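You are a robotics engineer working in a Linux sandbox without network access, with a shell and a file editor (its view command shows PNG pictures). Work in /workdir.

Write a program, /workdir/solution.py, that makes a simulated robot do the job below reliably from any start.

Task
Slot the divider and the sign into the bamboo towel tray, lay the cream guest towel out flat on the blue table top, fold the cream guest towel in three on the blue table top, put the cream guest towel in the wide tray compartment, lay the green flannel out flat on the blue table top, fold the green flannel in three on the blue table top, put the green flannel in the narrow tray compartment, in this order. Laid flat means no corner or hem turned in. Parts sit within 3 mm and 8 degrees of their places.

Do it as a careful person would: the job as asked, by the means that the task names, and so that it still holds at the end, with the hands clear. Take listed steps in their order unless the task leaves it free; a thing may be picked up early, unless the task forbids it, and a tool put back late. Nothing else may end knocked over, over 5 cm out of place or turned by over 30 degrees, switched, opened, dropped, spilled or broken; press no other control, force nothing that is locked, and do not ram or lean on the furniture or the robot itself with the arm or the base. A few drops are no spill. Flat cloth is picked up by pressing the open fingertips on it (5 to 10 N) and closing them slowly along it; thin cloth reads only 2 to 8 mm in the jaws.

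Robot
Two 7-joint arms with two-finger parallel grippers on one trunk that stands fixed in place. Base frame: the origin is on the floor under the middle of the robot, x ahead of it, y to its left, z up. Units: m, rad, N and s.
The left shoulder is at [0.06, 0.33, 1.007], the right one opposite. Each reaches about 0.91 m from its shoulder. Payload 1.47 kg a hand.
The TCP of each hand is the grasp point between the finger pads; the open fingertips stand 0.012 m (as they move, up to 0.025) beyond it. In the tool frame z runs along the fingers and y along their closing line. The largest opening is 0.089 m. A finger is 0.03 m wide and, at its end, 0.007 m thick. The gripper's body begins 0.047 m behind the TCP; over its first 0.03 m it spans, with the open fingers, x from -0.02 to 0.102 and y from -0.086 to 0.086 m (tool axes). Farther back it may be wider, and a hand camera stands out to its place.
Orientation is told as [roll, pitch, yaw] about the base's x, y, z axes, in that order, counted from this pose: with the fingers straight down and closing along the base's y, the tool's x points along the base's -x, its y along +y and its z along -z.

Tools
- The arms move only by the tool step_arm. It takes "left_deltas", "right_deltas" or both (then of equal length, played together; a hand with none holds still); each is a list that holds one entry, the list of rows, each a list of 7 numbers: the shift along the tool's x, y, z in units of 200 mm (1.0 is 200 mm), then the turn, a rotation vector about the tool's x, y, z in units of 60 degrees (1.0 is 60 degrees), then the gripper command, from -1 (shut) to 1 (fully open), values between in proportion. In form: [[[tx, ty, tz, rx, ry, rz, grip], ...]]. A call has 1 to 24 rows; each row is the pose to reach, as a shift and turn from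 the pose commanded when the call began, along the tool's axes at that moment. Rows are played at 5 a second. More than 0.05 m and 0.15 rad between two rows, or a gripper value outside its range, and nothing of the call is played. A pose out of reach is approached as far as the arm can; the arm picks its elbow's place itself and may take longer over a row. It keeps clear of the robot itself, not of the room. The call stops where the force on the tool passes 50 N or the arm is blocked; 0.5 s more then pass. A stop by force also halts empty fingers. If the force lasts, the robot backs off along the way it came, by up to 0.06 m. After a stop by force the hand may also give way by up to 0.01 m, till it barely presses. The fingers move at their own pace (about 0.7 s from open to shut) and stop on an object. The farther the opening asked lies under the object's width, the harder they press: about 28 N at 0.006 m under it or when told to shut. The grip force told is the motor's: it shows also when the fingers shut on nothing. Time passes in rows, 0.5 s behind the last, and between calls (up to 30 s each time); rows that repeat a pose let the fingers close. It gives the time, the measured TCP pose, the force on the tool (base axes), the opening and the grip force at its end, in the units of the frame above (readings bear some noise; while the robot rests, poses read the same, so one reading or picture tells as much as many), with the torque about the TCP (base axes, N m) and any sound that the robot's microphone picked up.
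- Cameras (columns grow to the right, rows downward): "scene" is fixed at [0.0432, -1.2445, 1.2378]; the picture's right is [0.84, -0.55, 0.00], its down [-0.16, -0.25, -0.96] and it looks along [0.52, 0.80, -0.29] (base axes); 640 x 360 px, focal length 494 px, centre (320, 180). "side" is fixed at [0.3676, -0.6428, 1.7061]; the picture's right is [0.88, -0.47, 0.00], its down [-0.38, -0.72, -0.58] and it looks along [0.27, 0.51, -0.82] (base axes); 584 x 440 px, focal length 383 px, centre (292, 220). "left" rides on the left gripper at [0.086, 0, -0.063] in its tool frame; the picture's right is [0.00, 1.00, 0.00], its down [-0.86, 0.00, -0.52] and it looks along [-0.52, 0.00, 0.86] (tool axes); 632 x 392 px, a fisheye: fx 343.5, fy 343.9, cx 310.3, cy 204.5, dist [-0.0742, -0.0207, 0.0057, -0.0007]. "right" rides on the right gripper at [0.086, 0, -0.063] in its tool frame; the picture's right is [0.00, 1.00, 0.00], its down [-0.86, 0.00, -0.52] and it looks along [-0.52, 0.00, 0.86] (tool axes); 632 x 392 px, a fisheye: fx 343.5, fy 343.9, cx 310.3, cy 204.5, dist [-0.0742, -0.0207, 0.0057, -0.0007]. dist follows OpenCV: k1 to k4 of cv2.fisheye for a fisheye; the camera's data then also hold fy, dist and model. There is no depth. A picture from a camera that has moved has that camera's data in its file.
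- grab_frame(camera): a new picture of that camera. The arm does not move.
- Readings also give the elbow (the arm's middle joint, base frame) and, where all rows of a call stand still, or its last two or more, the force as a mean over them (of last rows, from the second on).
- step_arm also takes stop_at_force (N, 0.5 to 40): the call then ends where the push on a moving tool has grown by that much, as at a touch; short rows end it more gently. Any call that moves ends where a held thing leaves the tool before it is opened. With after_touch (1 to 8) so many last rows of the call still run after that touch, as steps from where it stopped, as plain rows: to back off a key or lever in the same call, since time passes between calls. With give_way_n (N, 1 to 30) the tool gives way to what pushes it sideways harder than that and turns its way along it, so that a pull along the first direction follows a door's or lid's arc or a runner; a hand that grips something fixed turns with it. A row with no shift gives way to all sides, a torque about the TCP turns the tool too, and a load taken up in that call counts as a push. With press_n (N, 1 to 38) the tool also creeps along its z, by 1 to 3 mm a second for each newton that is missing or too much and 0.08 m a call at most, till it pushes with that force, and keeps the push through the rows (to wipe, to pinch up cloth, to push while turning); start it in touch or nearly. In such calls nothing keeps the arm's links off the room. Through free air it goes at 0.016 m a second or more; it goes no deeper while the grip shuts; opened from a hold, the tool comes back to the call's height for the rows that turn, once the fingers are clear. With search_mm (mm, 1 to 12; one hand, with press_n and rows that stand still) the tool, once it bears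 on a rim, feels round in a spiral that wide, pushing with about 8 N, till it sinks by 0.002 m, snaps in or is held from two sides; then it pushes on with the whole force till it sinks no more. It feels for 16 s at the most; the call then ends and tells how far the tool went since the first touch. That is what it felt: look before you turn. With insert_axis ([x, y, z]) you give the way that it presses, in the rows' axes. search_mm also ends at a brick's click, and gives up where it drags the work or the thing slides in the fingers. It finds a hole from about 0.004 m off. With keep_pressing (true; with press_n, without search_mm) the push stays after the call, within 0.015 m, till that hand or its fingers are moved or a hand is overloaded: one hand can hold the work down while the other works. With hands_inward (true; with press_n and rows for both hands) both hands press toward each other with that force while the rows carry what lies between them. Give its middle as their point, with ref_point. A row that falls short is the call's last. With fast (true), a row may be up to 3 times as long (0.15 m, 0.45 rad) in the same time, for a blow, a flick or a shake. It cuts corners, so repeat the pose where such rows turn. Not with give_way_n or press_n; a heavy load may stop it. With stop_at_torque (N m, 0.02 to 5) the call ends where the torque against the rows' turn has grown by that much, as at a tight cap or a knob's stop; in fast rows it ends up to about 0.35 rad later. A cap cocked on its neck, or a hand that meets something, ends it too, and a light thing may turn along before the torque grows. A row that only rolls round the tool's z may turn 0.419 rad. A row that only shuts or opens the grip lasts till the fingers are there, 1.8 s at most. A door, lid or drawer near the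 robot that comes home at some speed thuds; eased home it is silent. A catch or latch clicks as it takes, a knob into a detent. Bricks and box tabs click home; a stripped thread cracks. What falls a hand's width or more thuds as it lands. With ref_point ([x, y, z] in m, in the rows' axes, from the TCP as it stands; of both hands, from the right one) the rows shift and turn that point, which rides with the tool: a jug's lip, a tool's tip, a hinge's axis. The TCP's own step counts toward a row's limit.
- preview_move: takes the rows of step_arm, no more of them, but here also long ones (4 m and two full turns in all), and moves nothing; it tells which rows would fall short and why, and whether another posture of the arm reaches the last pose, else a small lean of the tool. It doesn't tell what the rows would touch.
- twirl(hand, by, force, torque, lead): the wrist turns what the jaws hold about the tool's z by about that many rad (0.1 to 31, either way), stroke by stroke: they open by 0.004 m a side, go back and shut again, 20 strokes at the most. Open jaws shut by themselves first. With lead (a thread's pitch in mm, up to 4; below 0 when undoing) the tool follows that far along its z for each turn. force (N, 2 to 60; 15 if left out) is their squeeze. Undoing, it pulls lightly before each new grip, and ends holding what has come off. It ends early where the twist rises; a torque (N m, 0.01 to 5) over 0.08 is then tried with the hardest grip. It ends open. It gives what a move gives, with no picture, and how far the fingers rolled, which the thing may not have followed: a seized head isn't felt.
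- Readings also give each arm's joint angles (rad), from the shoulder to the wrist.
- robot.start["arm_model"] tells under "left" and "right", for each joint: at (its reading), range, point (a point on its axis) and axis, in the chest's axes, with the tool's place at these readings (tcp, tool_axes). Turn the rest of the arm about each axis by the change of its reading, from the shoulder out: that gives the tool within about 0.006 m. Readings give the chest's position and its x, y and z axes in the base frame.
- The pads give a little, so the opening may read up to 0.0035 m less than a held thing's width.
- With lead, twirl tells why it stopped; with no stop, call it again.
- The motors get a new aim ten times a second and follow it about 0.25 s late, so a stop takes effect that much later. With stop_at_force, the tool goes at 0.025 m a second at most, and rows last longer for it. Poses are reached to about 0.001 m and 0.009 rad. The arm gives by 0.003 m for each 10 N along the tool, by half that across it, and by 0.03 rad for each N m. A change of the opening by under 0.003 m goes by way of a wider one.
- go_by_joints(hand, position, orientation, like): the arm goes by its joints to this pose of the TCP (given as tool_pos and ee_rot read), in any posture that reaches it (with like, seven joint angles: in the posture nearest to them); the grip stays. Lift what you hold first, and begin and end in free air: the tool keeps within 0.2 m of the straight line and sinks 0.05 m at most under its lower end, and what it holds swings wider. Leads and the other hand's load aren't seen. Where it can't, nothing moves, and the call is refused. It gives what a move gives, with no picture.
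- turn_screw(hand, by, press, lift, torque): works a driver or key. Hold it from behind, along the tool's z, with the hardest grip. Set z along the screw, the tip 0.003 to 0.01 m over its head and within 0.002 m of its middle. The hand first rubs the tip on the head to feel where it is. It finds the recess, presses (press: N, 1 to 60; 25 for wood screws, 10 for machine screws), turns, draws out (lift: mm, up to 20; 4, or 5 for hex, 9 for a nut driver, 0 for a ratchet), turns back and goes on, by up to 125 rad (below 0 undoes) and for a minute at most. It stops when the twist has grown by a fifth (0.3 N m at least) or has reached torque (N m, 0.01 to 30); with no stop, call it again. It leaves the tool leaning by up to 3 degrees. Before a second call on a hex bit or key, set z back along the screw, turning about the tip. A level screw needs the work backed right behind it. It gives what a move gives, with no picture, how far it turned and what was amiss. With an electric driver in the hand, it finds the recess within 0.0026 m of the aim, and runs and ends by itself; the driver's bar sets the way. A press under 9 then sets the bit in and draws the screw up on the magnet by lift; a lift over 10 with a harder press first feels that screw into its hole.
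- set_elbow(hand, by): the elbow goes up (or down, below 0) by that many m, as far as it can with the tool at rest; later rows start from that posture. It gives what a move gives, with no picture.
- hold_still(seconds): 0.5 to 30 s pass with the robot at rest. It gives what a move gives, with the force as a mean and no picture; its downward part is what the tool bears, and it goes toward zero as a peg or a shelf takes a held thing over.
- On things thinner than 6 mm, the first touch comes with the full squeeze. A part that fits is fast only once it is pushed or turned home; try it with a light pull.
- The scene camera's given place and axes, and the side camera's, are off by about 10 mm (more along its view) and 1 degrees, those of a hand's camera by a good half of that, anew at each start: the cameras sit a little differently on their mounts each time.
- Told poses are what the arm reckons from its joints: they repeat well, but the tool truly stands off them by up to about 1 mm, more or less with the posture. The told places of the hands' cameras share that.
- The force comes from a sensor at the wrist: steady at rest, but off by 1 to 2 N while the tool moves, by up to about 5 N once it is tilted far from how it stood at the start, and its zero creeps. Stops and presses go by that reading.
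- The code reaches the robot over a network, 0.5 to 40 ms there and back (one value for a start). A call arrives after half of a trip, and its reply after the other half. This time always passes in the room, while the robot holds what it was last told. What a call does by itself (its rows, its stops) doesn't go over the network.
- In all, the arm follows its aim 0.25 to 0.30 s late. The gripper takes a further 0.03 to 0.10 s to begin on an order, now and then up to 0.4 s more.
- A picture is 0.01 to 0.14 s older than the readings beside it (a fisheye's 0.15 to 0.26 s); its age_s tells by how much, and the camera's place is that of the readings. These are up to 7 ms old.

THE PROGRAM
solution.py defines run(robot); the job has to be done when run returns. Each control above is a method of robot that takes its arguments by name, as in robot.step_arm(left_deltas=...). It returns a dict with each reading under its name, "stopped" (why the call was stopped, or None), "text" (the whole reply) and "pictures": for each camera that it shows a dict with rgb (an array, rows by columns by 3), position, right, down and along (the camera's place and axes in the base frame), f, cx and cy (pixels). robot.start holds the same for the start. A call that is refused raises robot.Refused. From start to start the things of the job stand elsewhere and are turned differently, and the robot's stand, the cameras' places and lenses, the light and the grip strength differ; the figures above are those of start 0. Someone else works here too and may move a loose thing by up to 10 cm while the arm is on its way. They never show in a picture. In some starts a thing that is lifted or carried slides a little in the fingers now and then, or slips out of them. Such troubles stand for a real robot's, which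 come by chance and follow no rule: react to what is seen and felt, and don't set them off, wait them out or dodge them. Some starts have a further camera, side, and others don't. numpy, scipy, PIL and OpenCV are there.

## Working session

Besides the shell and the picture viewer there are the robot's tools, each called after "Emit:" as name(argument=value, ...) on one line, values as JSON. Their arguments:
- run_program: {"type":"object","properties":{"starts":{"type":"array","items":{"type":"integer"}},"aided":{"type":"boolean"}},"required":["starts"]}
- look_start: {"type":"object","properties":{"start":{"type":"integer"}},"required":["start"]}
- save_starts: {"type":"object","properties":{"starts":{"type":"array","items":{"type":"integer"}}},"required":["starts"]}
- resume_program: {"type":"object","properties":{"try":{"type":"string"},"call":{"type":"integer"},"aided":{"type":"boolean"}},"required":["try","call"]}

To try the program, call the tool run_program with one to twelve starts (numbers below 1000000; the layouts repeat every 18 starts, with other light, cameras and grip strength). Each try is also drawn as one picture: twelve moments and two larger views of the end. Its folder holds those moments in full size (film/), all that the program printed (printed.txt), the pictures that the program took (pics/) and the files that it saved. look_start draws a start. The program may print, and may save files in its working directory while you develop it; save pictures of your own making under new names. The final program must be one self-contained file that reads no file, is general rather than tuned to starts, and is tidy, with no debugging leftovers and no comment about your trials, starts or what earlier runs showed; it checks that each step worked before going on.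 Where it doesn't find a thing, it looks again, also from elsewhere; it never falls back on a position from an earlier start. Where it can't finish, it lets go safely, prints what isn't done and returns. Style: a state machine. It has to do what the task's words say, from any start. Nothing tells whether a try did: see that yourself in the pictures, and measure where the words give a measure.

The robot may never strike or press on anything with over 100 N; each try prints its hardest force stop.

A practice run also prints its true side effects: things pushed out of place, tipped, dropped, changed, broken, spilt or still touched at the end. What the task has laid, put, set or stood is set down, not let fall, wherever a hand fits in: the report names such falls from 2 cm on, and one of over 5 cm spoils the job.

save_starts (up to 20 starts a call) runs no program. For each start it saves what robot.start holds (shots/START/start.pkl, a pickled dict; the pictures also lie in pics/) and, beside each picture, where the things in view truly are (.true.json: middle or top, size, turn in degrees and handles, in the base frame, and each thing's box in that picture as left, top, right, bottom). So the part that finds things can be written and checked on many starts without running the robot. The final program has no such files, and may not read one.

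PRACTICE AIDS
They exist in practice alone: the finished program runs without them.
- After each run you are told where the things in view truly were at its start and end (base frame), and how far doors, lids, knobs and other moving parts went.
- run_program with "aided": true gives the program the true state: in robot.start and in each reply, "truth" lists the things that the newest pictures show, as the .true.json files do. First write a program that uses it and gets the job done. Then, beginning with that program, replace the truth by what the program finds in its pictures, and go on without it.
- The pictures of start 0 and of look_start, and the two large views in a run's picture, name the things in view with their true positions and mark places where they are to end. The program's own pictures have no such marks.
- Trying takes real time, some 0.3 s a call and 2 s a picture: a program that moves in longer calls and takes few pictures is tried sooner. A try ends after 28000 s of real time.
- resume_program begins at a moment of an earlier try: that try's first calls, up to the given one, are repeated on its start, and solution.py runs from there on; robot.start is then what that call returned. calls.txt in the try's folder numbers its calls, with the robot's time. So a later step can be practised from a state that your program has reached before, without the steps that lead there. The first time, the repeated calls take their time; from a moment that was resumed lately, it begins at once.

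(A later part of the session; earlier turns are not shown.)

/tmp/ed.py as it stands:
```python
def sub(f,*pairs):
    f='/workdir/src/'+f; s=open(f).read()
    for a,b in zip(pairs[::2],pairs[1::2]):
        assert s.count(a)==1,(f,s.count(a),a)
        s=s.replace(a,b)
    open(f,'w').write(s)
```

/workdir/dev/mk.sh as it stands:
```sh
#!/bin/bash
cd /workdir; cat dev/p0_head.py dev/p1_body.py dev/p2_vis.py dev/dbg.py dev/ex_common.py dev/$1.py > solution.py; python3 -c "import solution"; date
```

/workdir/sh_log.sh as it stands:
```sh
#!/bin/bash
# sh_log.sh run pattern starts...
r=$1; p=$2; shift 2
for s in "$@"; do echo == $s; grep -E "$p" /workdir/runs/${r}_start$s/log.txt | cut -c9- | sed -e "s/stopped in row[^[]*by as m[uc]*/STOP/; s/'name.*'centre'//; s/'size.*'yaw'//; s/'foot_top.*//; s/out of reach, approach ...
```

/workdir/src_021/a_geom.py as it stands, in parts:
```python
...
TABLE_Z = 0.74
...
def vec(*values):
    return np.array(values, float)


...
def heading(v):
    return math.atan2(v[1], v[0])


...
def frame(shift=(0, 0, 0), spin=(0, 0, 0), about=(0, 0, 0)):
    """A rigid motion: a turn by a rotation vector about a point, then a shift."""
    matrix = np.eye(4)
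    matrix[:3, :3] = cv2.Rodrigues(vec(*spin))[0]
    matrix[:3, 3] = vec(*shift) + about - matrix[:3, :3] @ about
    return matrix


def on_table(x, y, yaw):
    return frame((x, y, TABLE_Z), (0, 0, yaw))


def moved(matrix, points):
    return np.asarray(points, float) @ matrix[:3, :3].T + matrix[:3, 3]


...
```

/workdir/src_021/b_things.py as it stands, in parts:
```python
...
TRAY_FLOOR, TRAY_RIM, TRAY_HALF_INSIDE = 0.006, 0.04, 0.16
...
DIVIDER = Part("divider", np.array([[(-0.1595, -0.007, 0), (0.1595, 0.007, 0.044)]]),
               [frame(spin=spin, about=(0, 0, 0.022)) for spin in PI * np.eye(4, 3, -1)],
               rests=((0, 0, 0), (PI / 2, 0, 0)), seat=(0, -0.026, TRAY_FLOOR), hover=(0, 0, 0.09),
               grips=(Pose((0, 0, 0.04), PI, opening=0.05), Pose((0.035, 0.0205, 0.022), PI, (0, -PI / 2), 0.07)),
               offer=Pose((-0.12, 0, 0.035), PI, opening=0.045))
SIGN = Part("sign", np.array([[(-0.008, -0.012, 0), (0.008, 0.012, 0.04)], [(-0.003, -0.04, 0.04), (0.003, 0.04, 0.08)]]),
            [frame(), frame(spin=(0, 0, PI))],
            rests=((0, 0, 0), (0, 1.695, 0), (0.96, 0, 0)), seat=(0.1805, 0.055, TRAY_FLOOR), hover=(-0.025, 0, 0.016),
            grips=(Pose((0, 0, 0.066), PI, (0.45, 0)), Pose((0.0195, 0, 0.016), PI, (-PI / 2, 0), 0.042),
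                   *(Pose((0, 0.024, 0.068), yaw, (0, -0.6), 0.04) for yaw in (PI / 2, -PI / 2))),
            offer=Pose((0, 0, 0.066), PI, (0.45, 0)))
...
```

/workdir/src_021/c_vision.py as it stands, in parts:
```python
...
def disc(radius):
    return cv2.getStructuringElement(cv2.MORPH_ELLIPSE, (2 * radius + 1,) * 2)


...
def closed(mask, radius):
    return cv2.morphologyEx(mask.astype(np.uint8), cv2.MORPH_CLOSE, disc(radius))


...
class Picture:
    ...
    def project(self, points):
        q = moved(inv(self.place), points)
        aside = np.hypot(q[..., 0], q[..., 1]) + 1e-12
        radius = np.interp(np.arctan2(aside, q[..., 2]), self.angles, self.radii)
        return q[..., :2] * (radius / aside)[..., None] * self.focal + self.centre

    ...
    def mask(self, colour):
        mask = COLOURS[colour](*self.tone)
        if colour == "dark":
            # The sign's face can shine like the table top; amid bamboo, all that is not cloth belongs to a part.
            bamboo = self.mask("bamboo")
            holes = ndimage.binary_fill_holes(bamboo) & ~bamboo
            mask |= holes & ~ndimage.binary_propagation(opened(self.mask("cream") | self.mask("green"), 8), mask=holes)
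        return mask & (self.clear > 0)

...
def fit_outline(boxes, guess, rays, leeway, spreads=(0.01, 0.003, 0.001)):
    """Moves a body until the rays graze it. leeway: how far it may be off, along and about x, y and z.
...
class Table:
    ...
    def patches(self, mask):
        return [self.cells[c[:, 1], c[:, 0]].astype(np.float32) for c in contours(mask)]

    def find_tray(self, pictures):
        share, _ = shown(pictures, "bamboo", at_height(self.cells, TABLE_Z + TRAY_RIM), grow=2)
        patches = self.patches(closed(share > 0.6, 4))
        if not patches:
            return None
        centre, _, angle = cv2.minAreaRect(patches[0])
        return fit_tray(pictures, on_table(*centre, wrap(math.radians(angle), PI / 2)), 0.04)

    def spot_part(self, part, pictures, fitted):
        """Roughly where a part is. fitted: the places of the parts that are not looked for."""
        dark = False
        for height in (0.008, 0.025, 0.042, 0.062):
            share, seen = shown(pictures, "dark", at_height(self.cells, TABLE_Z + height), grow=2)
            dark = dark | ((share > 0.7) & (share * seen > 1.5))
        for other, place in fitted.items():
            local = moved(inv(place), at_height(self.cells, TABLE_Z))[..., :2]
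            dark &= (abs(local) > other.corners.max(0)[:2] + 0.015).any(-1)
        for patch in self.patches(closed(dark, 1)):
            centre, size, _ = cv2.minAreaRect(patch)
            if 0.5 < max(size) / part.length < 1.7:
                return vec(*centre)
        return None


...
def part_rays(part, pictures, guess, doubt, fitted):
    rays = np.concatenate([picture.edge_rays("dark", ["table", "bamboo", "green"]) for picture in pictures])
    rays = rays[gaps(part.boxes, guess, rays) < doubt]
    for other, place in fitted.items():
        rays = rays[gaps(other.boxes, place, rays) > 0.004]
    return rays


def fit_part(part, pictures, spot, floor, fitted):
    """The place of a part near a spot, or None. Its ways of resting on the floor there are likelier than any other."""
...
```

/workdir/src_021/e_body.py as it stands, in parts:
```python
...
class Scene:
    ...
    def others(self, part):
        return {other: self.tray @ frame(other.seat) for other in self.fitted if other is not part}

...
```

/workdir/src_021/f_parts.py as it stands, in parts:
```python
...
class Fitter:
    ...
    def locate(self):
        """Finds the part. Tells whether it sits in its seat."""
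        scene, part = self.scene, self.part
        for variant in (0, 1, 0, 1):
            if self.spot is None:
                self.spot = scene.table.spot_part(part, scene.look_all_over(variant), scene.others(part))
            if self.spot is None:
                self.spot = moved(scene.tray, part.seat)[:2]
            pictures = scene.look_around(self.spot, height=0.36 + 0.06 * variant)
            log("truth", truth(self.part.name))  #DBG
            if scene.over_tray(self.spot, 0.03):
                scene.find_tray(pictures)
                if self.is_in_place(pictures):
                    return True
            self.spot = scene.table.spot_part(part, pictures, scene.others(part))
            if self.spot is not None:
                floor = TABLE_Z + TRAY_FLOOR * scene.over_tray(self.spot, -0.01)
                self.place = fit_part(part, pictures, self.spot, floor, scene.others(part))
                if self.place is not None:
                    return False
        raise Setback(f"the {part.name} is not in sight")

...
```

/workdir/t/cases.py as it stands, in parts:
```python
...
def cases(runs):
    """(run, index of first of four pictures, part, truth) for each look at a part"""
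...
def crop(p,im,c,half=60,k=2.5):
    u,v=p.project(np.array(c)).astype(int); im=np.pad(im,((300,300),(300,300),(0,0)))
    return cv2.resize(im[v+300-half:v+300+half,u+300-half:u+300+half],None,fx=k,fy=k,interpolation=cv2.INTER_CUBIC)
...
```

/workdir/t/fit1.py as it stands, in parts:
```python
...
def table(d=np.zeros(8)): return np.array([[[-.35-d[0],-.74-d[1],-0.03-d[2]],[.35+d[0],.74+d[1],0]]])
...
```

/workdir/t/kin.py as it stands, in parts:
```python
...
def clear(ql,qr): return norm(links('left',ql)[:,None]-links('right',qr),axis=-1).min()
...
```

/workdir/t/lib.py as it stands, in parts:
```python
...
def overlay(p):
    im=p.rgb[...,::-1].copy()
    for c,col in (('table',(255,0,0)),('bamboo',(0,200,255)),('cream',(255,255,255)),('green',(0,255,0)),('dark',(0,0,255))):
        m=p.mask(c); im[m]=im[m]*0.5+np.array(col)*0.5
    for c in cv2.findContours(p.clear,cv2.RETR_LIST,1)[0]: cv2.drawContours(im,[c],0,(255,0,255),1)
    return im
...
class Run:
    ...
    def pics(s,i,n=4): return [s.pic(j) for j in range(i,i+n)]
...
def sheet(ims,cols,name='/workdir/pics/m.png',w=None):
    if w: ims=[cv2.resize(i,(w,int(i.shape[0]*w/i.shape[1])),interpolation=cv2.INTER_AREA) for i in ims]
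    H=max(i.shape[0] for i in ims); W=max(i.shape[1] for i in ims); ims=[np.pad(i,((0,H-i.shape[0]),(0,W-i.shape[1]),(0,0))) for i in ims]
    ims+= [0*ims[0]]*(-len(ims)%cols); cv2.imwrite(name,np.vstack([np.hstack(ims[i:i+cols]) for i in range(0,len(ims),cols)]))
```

View /workdir/pics/m.png

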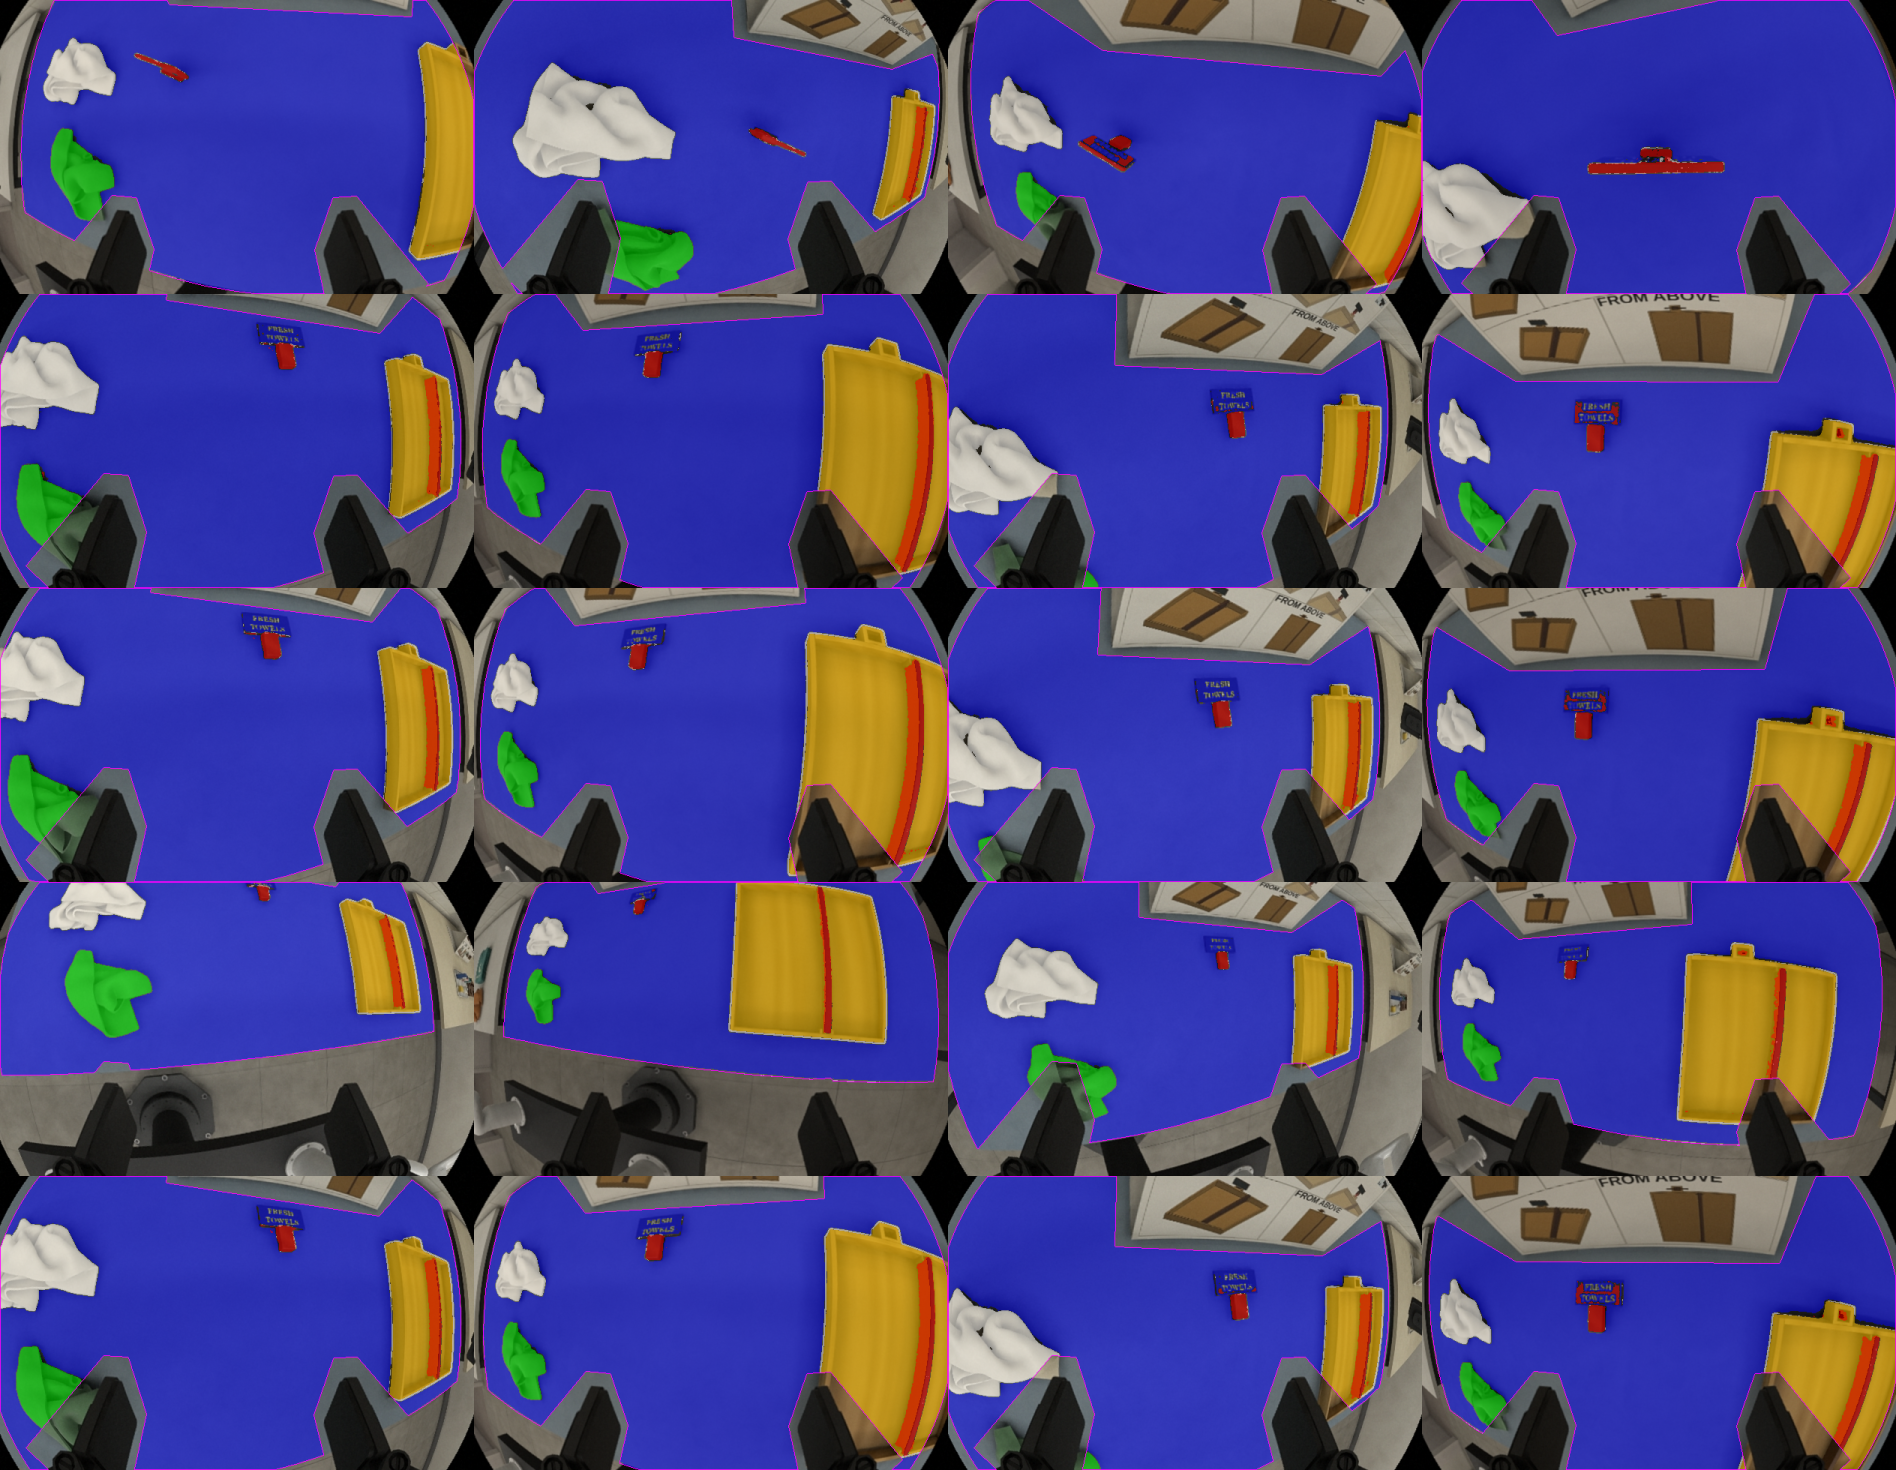

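```bash
cd /workdir; cat t/cases.py | head -40; cat > t/face.py <<'E'
exec(open('/workdir/t/lib.py').read())
R=Run('021_start128'); ims=[];ls=[]
for p in R.pics(49)+R.pics(41)[2:3]:
    u,v=p.project(vec(0.785,-0.254,0.748) if len(ims)<4 else vec(.704,-.109,.79)).astype(int); sl=np.s_[max(0,v-45):max(0,v-45)+90,u-55:u+55]
    ims.append(cv2.resize(p.rgb[sl][...,::-1],None,fx=3,fy=3))
    L=p.tone[2][sl]; im=np.zeros(L.shape+(3,),np.uint8)
    for t,c in ((-0.15,(90,90,90)),(-0.3,(0,200,0)),(-0.45,(0,200,255)),(-0.6,(0,0,255))): im[L<t]=c
    ls.append(cv2.resize(im,None,fx=3,fy=3,interpolation=0))
sheet(ims+ls,5)
E
python3 t/face.py
```

```text
import sys; sys.path.insert(0,'/workdir/t')
from lib import *
import ast
def cases(runs):
    """(run, index of first of four pictures, part, truth) for each look at a part"""
    for run in runs:
      for d in sorted(glob.glob(f'/workdir/runs/{run}*')):
        r=Run(d.split('/')[-1]); n=0
        for l in open(d+'/log.txt'):
            l=l[8:]
            if l.startswith('drift'): n+=1
            elif l.startswith('truth {'):
                t=ast.literal_eval(l[6:]); yield r,n-4,(SIGN if 'sign' in t['name'] else DIVIDER),t
def crop(p,im,c,half=60,k=2.5):
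    u,v=p.project(np.array(c)).astype(int); im=np.pad(im,((300,300),(300,300),(0,0)))
    return cv2.resize(im[v+300-half:v+300+half,u+300-half:u+300+half],None,fx=k,fy=k,interpolation=cv2.INTER_CUBIC)
if __name__=='__main__':
    ims=[]
    for name,k in (('016_start43',0),('016_start44',0)):
        r,i,part,t=[c for c in cases([name]) if c[2] is SIGN and c[3]['tilt']>10][k]
        P=r.pics(i)
        ims+=[crop(p,p.rgb[...,::-1],t['centre']) for p in P]+[crop(p,overlay(p),t['centre']) for p in P]
    sheet(ims,4)
```

View /workdir/pics/m.png

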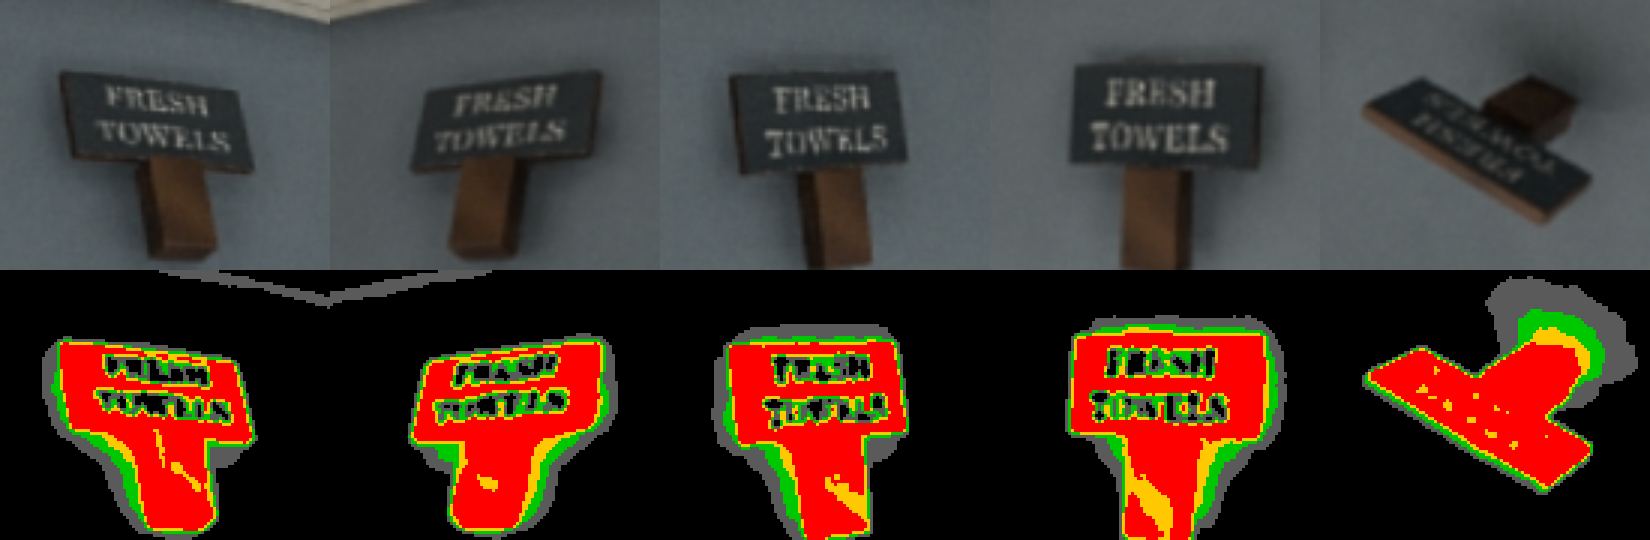

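```bash
cd /workdir && cat > t/partcheck.py <<'E'
import sys; sys.path.insert(0,'/workdir/t')
from cases import *
import lib
from multiprocessing import Pool
LOG=[]
lib.log=lambda *a:LOG.append(a)
def one(name):
    out=[]; seen=set()
    for r,i,part,t in cases([name]):
        if r.dir.split('/')[-1]!=name: continue
        key=(part.name,tuple(np.round(t['centre'],2)))
        if sum(k==key for k,_ in seen)>=(6 if '128' in name else 1): continue
        P=r.pics(i); c=np.array(t['centre'])
        if norm(np.mean([p.place[:2,3] for p in P],0)-c[:2])>0.2: continue
        seen.add((key,i)); fitted={DIVIDER:r.tray@frame(DIVIDER.seat)} if part is SIGN else {}
        LOG.clear(); over=(abs(moved(inv(r.tray),c)[:2])<0.2).all()
        if norm(moved(r.tray@frame(part.seat),part.middle)-c)<0.012:
            tray=r.table.find_tray(P); seat=on_table(*tray[:2,3],heading(tray[:2,0]))@frame(part.seat)
            rays=part_rays(part,P,seat,0.03,fitted); a=fit_outline(part.boxes,seat,rays,vec(.001,.001,.001,.005,.005,.005),(.003,.001))[1]
            out.append((name,i,part.name,'seat',0,a,len(rays))); continue
        try: spot=r.table.spot_part(part,P,fitted,c[:2]+0.02)
        except TypeError: spot=r.table.spot_part(part,P,fitted)
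        place=None if spot is None else fit_part(part,P,spot,TABLE_Z+TRAY_FLOOR*over,fitted)
        err=1 if place is None else max(norm(moved(place,part.middle)-c),0.001*abs(math.degrees(math.acos(min(1,abs(place[2,2]))))-min(t['tilt'],180-t['tilt']))/3)
        out.append((name,i,part.name,'up' if min(t['tilt'],180-t['tilt'])<10 else 'down',err,*((max(LOG[-1][4:6]),LOG[-1][3]) if LOG else (0,0))))
    return out
names=[d.split('/')[-1] for p in ('015','016','017','021') for d in sorted(glob.glob(f'/workdir/runs/{p}_*'))]
with Pool(2) as p: res=sum(p.map(one,names,1),[])
pickle.dump(res,open(sys.argv[1],'wb'))
for part in ('divider','sign'):
    for kind in ('up','down','seat'):
        s=[r for r in res if r[2]==part and r[3]==kind]; a=np.array([r[4:] for r in s])
        print(part,kind,len(s),'err mm',(1000*np.percentile(a[:,0],[50,90,100])).round(1),'agree',np.percentile(a[:,1],[0,10,50]).round(2),'rays',np.percentile(a[:,2],[0,50]),[(r[0][-8:],r[1],round(r[4],3)) for r in s if r[4]>0.006])
E
export OMP_NUM_THREADS=1 OPENBLAS_NUM_THREADS=1; time python3 t/partcheck.py /tmp/old.pkl
```

```text
divider up 54 err mm [   1.3    4.3 1000. ] agree [0.55 0.67 0.81] rays [1530. 2074.] [('_start44', 21, np.float64(0.006)), ('_start51', 12, 1)]
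divider down 4 err mm [1.2 3.6 4.6] agree [0.7  0.72 0.82] rays [2192. 2259.] []
divider seat 35 err mm [0. 0. 0.] agree [0.72 0.8  0.92] rays [1923. 2055.] []
sign up 65 err mm [0.8 2.1 3.9] agree [0.56 0.76 0.81] rays [657. 851.] []
sign down 32 err mm [   2. 1000. 1000.] agree [0.   0.03 0.79] rays [  0. 749.] [('_start39', 63, 1), ('_start65', 31, 1), ('start128', 49, 1), ('start128', 61, 1), ('start128', 81, 1), ('start128', 89, 1)]
sign seat 33 err mm [0. 0. 0.] agree [0.58 0.68 0.78] rays [401. 514.] []
real	2m54.445s
user	5m35.204s
sys	0m1.990s
```

```bash
cd /workdir && cat > /tmp/e.py <<'E'
exec(open('/workdir/t/ed.py').read())
sub('c_vision.py',
'''            # The sign's face can shine like the table top; amid bamboo, all that is not cloth belongs to a part.
            bamboo = self.mask("bamboo")
''','''            # The sign's face can have the hue of the shaded table top. It is told by its print, or by lying amid bamboo.
            ground = cv2.morphologyEx(self.tone[2], cv2.MORPH_OPEN, disc(6))
            letters = self.mask("cream") & (ground < -0.5) & (self.tone[2] > ground + 0.3)
            lettered = cv2.blur(letters.astype(np.float32), (21, 21)) > 0.03
            mask |= lettered & (ground < -0.5) & self.mask("table")
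            bamboo = self.mask("bamboo")
''',
'''    def spot_part(self, part, pictures, fitted):
        """Roughly where a part is. fitted: the places of the parts that are not looked for."""
''','''    def spot_part(self, part, pictures, fitted, near=None):
        """Roughly where a part is, or None. fitted: the places of the parts that are not looked for."""
''',
'''        for patch in self.patches(closed(dark, 1)):
            centre, size, _ = cv2.minAreaRect(patch)
            if 0.5 < max(size) / part.length < 1.7:
                return vec(*centre)
''','''        for patch in self.patches(closed(dark, 1)):
            centre, size, _ = cv2.minAreaRect(patch)
            if 0.4 < max(size) / part.length < 1.7 and (near is None or norm(near - centre) < 0.15):
                return vec(*centre)
''')
sub('f_parts.py','self.spot = scene.table.spot_part(part, pictures, scene.others(part))','self.spot = scene.table.spot_part(part, pictures, scene.others(part), self.spot)')
E
python3 /tmp/e.py; cat > t/face2.py <<'E'
import sys; sys.path.insert(0,'/workdir/t')
from cases import *
ims=[]
for name,i0 in (('021_start128',49),('021_start128',41),('016_start39',63),('017_start65',31),('016_start51',12)):
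    r,i,part,t=[c for c in cases([name]) if c[1]==i0][0]; P=r.pics(i); print(name,t['centre'],t['tilt'])
    h=50 if part is SIGN else 150
    ims+=[crop(p,p.rgb[...,::-1],t['centre'],h,105/h) for p in P]+[crop(p,overlay(p),t['centre'],h,105/h) for p in P]
sheet(ims,8)
E
python3 t/face2.py
```

```text
021_start128 [0.773, -0.254, 0.748] 97Traceback (most recent call last):
  File "/workdir/t/face2.py", line 5, in <module>
    r,i,part,t=[c for c in cases([name]) if c[1]==i0][0]; P=r.pics(i); print(name,t['centre'],t['tilt'])
               ~~~~~~~~~~~~~~~~~~~~~~~~~~~~~~~~~~~~~~^^^
IndexError: list index out of range
```

```bash
cd /workdir && sed -i "s/128',41/128',40/" t/face2.py && python3 t/face2.py
```

```text
021_start128 [0.773, -0.254, 0.748] 97
021_start128 [0.704, -0.109, 0.78] 0
016_start39 [0.622, -0.019, 0.772] 54
017_start65 [0.585, -0.254, 0.766] 85
016_start51 [0.62, -0.193, 0.762] 0
```

View /workdir/pics/m.png

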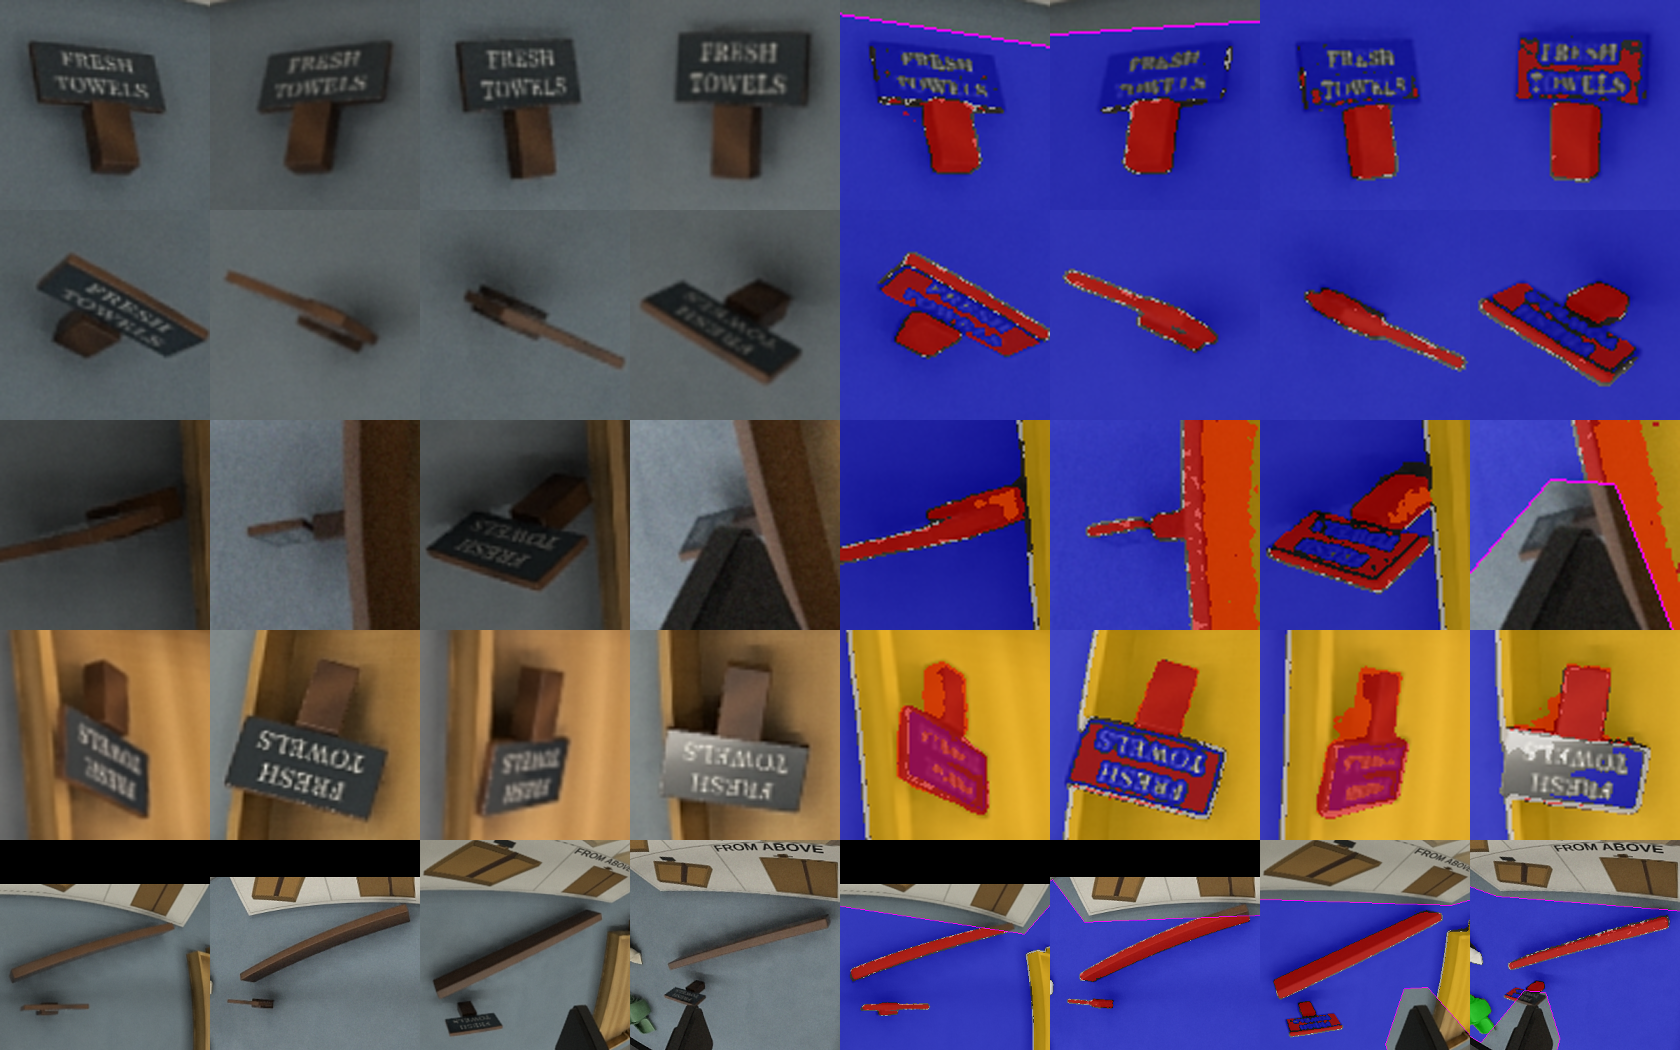

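```bash
cd /workdir && cat > /tmp/e.py <<'E'
exec(open('/workdir/t/ed.py').read())
sub('c_vision.py',
'''            ground = cv2.morphologyEx(self.tone[2], cv2.MORPH_OPEN, disc(6))
            letters = self.mask("cream") & (ground < -0.5) & (self.tone[2] > ground + 0.3)
            lettered = cv2.blur(letters.astype(np.float32), (21, 21)) > 0.03
            mask |= lettered & (ground < -0.5) & self.mask("table")
''','''            warmth, greenness, light = self.tone
            ground = cv2.morphologyEx(light, cv2.MORPH_OPEN, disc(7))
            slate = (ground < -0.5) & (warmth < 0.3) & (greenness < 0.06) & (self.clear > 0)
            letters = slate & (light > ground + 0.25)
            mask |= slate & (cv2.blur(letters.astype(np.float32), (25, 25)) > 0.03)
''')
E
python3 /tmp/e.py; python3 t/face2.py; export OMP_NUM_THREADS=1 OPENBLAS_NUM_THREADS=1; time python3 t/partcheck.py /tmp/new.pkl
```

```text
021_start128 [0.773, -0.254, 0.748] 97
021_start128 [0.704, -0.109, 0.78] 0
016_start39 [0.622, -0.019, 0.772] 54
017_start65 [0.585, -0.254, 0.766] 85
016_start51 [0.62, -0.193, 0.762] 0
divider up 54 err mm [   1.3    4.4 1000. ] agree [0.58 0.7  0.81] rays [1539. 2071.] [('_start44', 21, np.float64(0.006)), ('_start51', 12, 1)]
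divider down 4 err mm [1.2 3.7 4.7] agree [0.71 0.73 0.82] rays [2192.  2237.5] []
divider seat 35 err mm [0. 0. 0.] agree [0.72 0.8  0.92] rays [1923. 2055.] []
sign up 65 err mm [0.9 2.1 5.7] agree [0.7  0.81 0.9 ] rays [562. 718.] []
sign down 32 err mm [   1.2    3.3 1000. ] agree [0.31 0.69 0.87] rays [659.  828.5] [('_start39', 63, 1)]
sign seat 33 err mm [0. 0. 0.] agree [0.58 0.66 0.78] rays [407. 516.] []
real	3m14.615s
user	6m20.915s
sys	0m1.733s
```

View /workdir/pics/m.png

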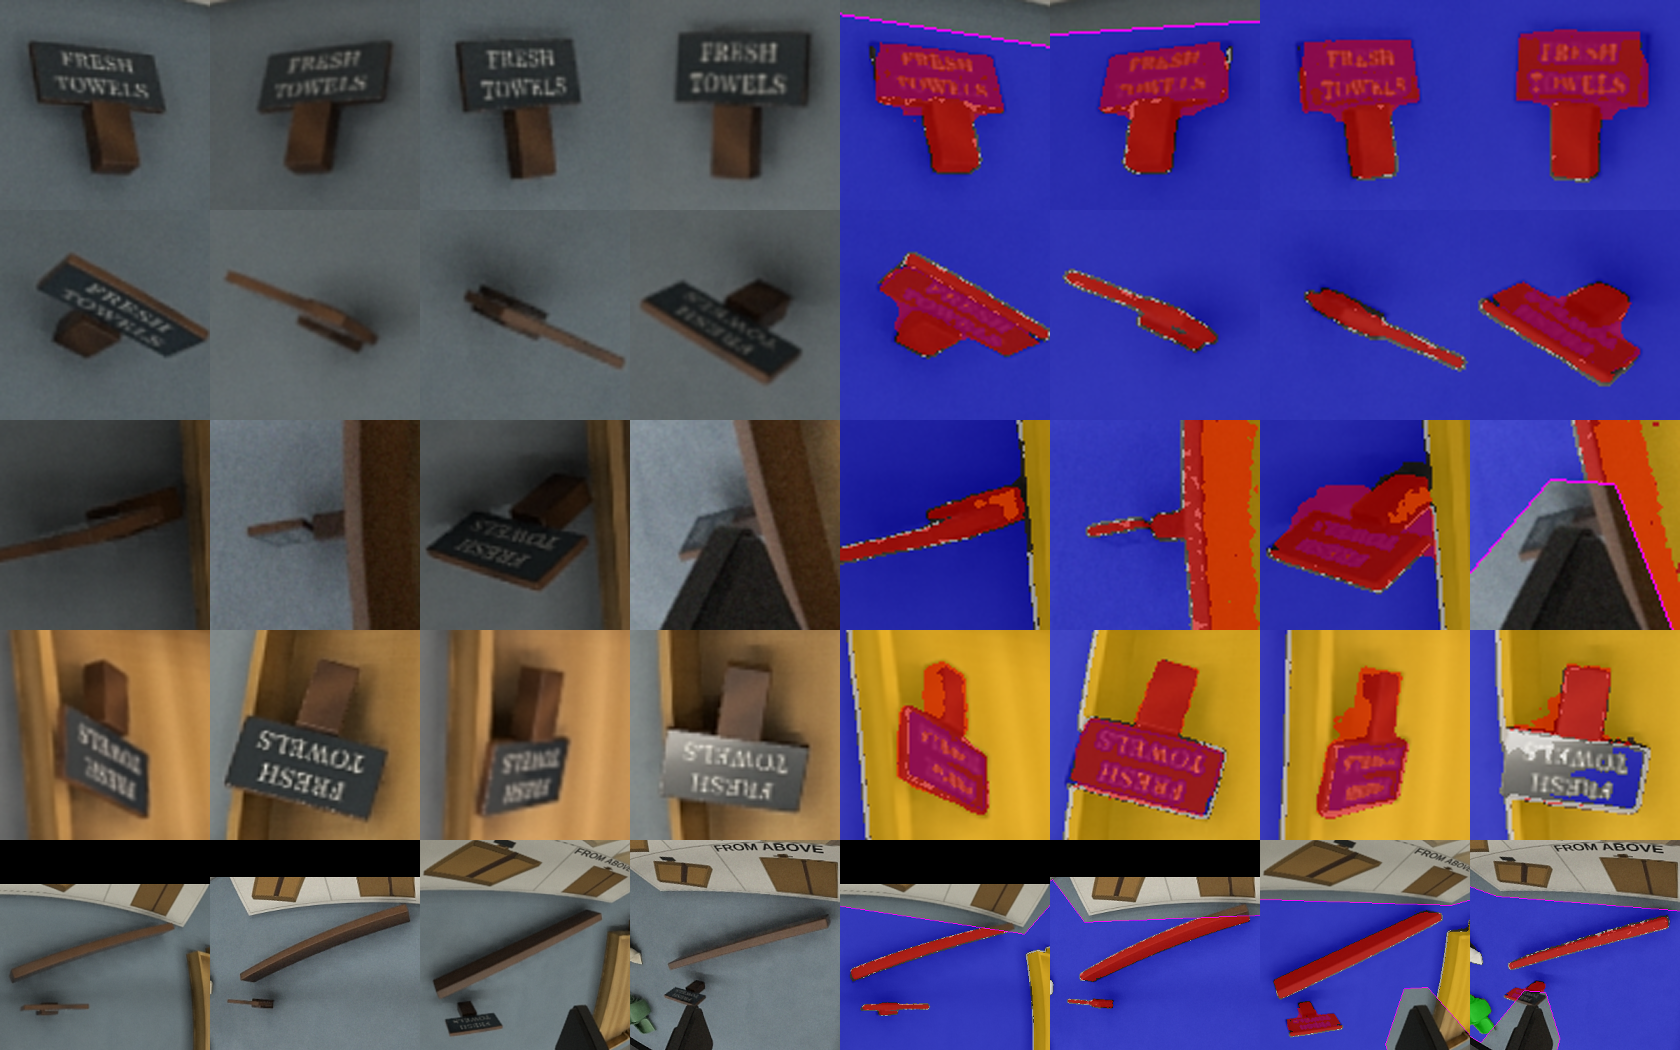

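```bash
cd /workdir; W=200 ./sh_log.sh 016 "\] part" 51 | head -3; W=200 ./sh_log.sh 016 "STATE|\] part|SETB" 39 | tail -22; grep -h "\] part divider" runs/0{15,19,21}_*/log.txt | awk '{print $7,$8,$9}' | sort -k2 -n | head -0; python3 - <<'E'
import glob,re
v=[]
for d in glob.glob('/workdir/runs/0[12][0-9]_*/log.txt'):
    if int(d.split('/')[-2][:3])<14: continue
    for l in open(d):
        m=re.search(r'\] part divider \[.*?\] (\d+) ([\d.]+) ([\d.]+)',l)
        if m: v.append((float(m[2]),float(m[3]),d.split('/')[-2]))
print(sorted(v)[:10])
E
```

```text
== 51
part divider [0.6217, -0.1919] 2455 0.4668 0.5576 [0.6206, -0.1939, 0.762] [0.0, 0.0, 1.0] -1.2309
part divider [0.6216, -0.1919] 2214 0.5729 0.582 [0.6206, -0.1937, 0.762] [0.0, 0.0, 1.0] 1.9132
STATE STAND_UP sign t=362.3
SETBACK the sign is no longer where it was
STATE RECOVER sign t=372.2
STATE INSPECT_PART sign t=378.9
part sign [0.4162, -0.1788] 312 0.346 0.4079 [0.4438, -0.1411, 0.7479] [-0.9913, 0.0437, -0.1239] -0.0441
part sign [0.625, -0.015] 460 0.3583 0.4644 [0.6221, -0.0177, 0.7728] [0.0634, -0.8167, 0.5735] 0.0774
SETBACK the sign is not in sight
STATE RECOVER sign t=405.9
STATE INSPECT_PART sign t=413.2
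SETBACK the sign is not in sight
STATE RECOVER sign t=443.5
STATE INSPECT_PART sign t=450.6
part sign [0.424, -0.1677] 441 0.3186 0.3864 [0.4433, -0.1383, 0.7479] [-0.9923, -0.0005, -0.1239] 0.0005
part sign [0.6235, -0.0149] 481 0.3029 0.4735 [0.6243, -0.0549, 0.7715] [0.0592, -0.9157, -0.3974] 1.2578
SETBACK the sign is not in sight
STATE RECOVER sign t=480.4
STATE INSPECT_PART sign t=487.7
part sign [0.4283, -0.1704] 366 0.2954 0.3672 [0.4296, -0.1268, 0.7479] [0.5971, -0.7925, -0.1239] 2.2165
part sign [0.6235, -0.0145] 501 0.35 0.4736 [0.6247, -0.0547, 0.7714] [0.0763, -0.9129, -0.401] 1.2519
SETBACK the sign is not in sight
STATE RECOVER sign t=517.9
STATE INSPECT_PART sign t=524.3
[(0.2326, 0.88, '016_start51'), (0.2709, 0.9662, '016_start38'), (0.3701, 0.7181, '016_start39'), (0.3903, 0.7946, '016_start39'), (0.3927, 0.8653, '016_start38'), (0.413, 0.768, '016_start39'), (0.4153, 0.8087, '016_start39'), (0.426, 0.3232, '015_start33'), (0.427, 0.9132, '016_start37'), (0.4632, 0.8895, '016_start44')]
```

```bash
cd /workdir && cat final.sh mk.sh && wc -l src/*
```

```text
#!/bin/bash
# clean build
cd /workdir; cat src/[a-h]_*.py | grep -v '#DBG' > solution.py; python3 -c "import solution"; wc -l solution.py; date
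#!/bin/bash
# mk.sh [extra.py] : development build
cd /workdir; cat src/a_*.py src/dbg.py src/[b-z]_*.py $1 > solution.py; python3 -c "import solution"; date
  192 src/a_geom.py
   55 src/b_things.py
  305 src/c_vision.py
  111 src/d_shape.py
   41 src/dbg.py
  234 src/e_body.py
  278 src/f_parts.py
  347 src/g_cloth.py
  183 src/h_job.py
 1746 total
```

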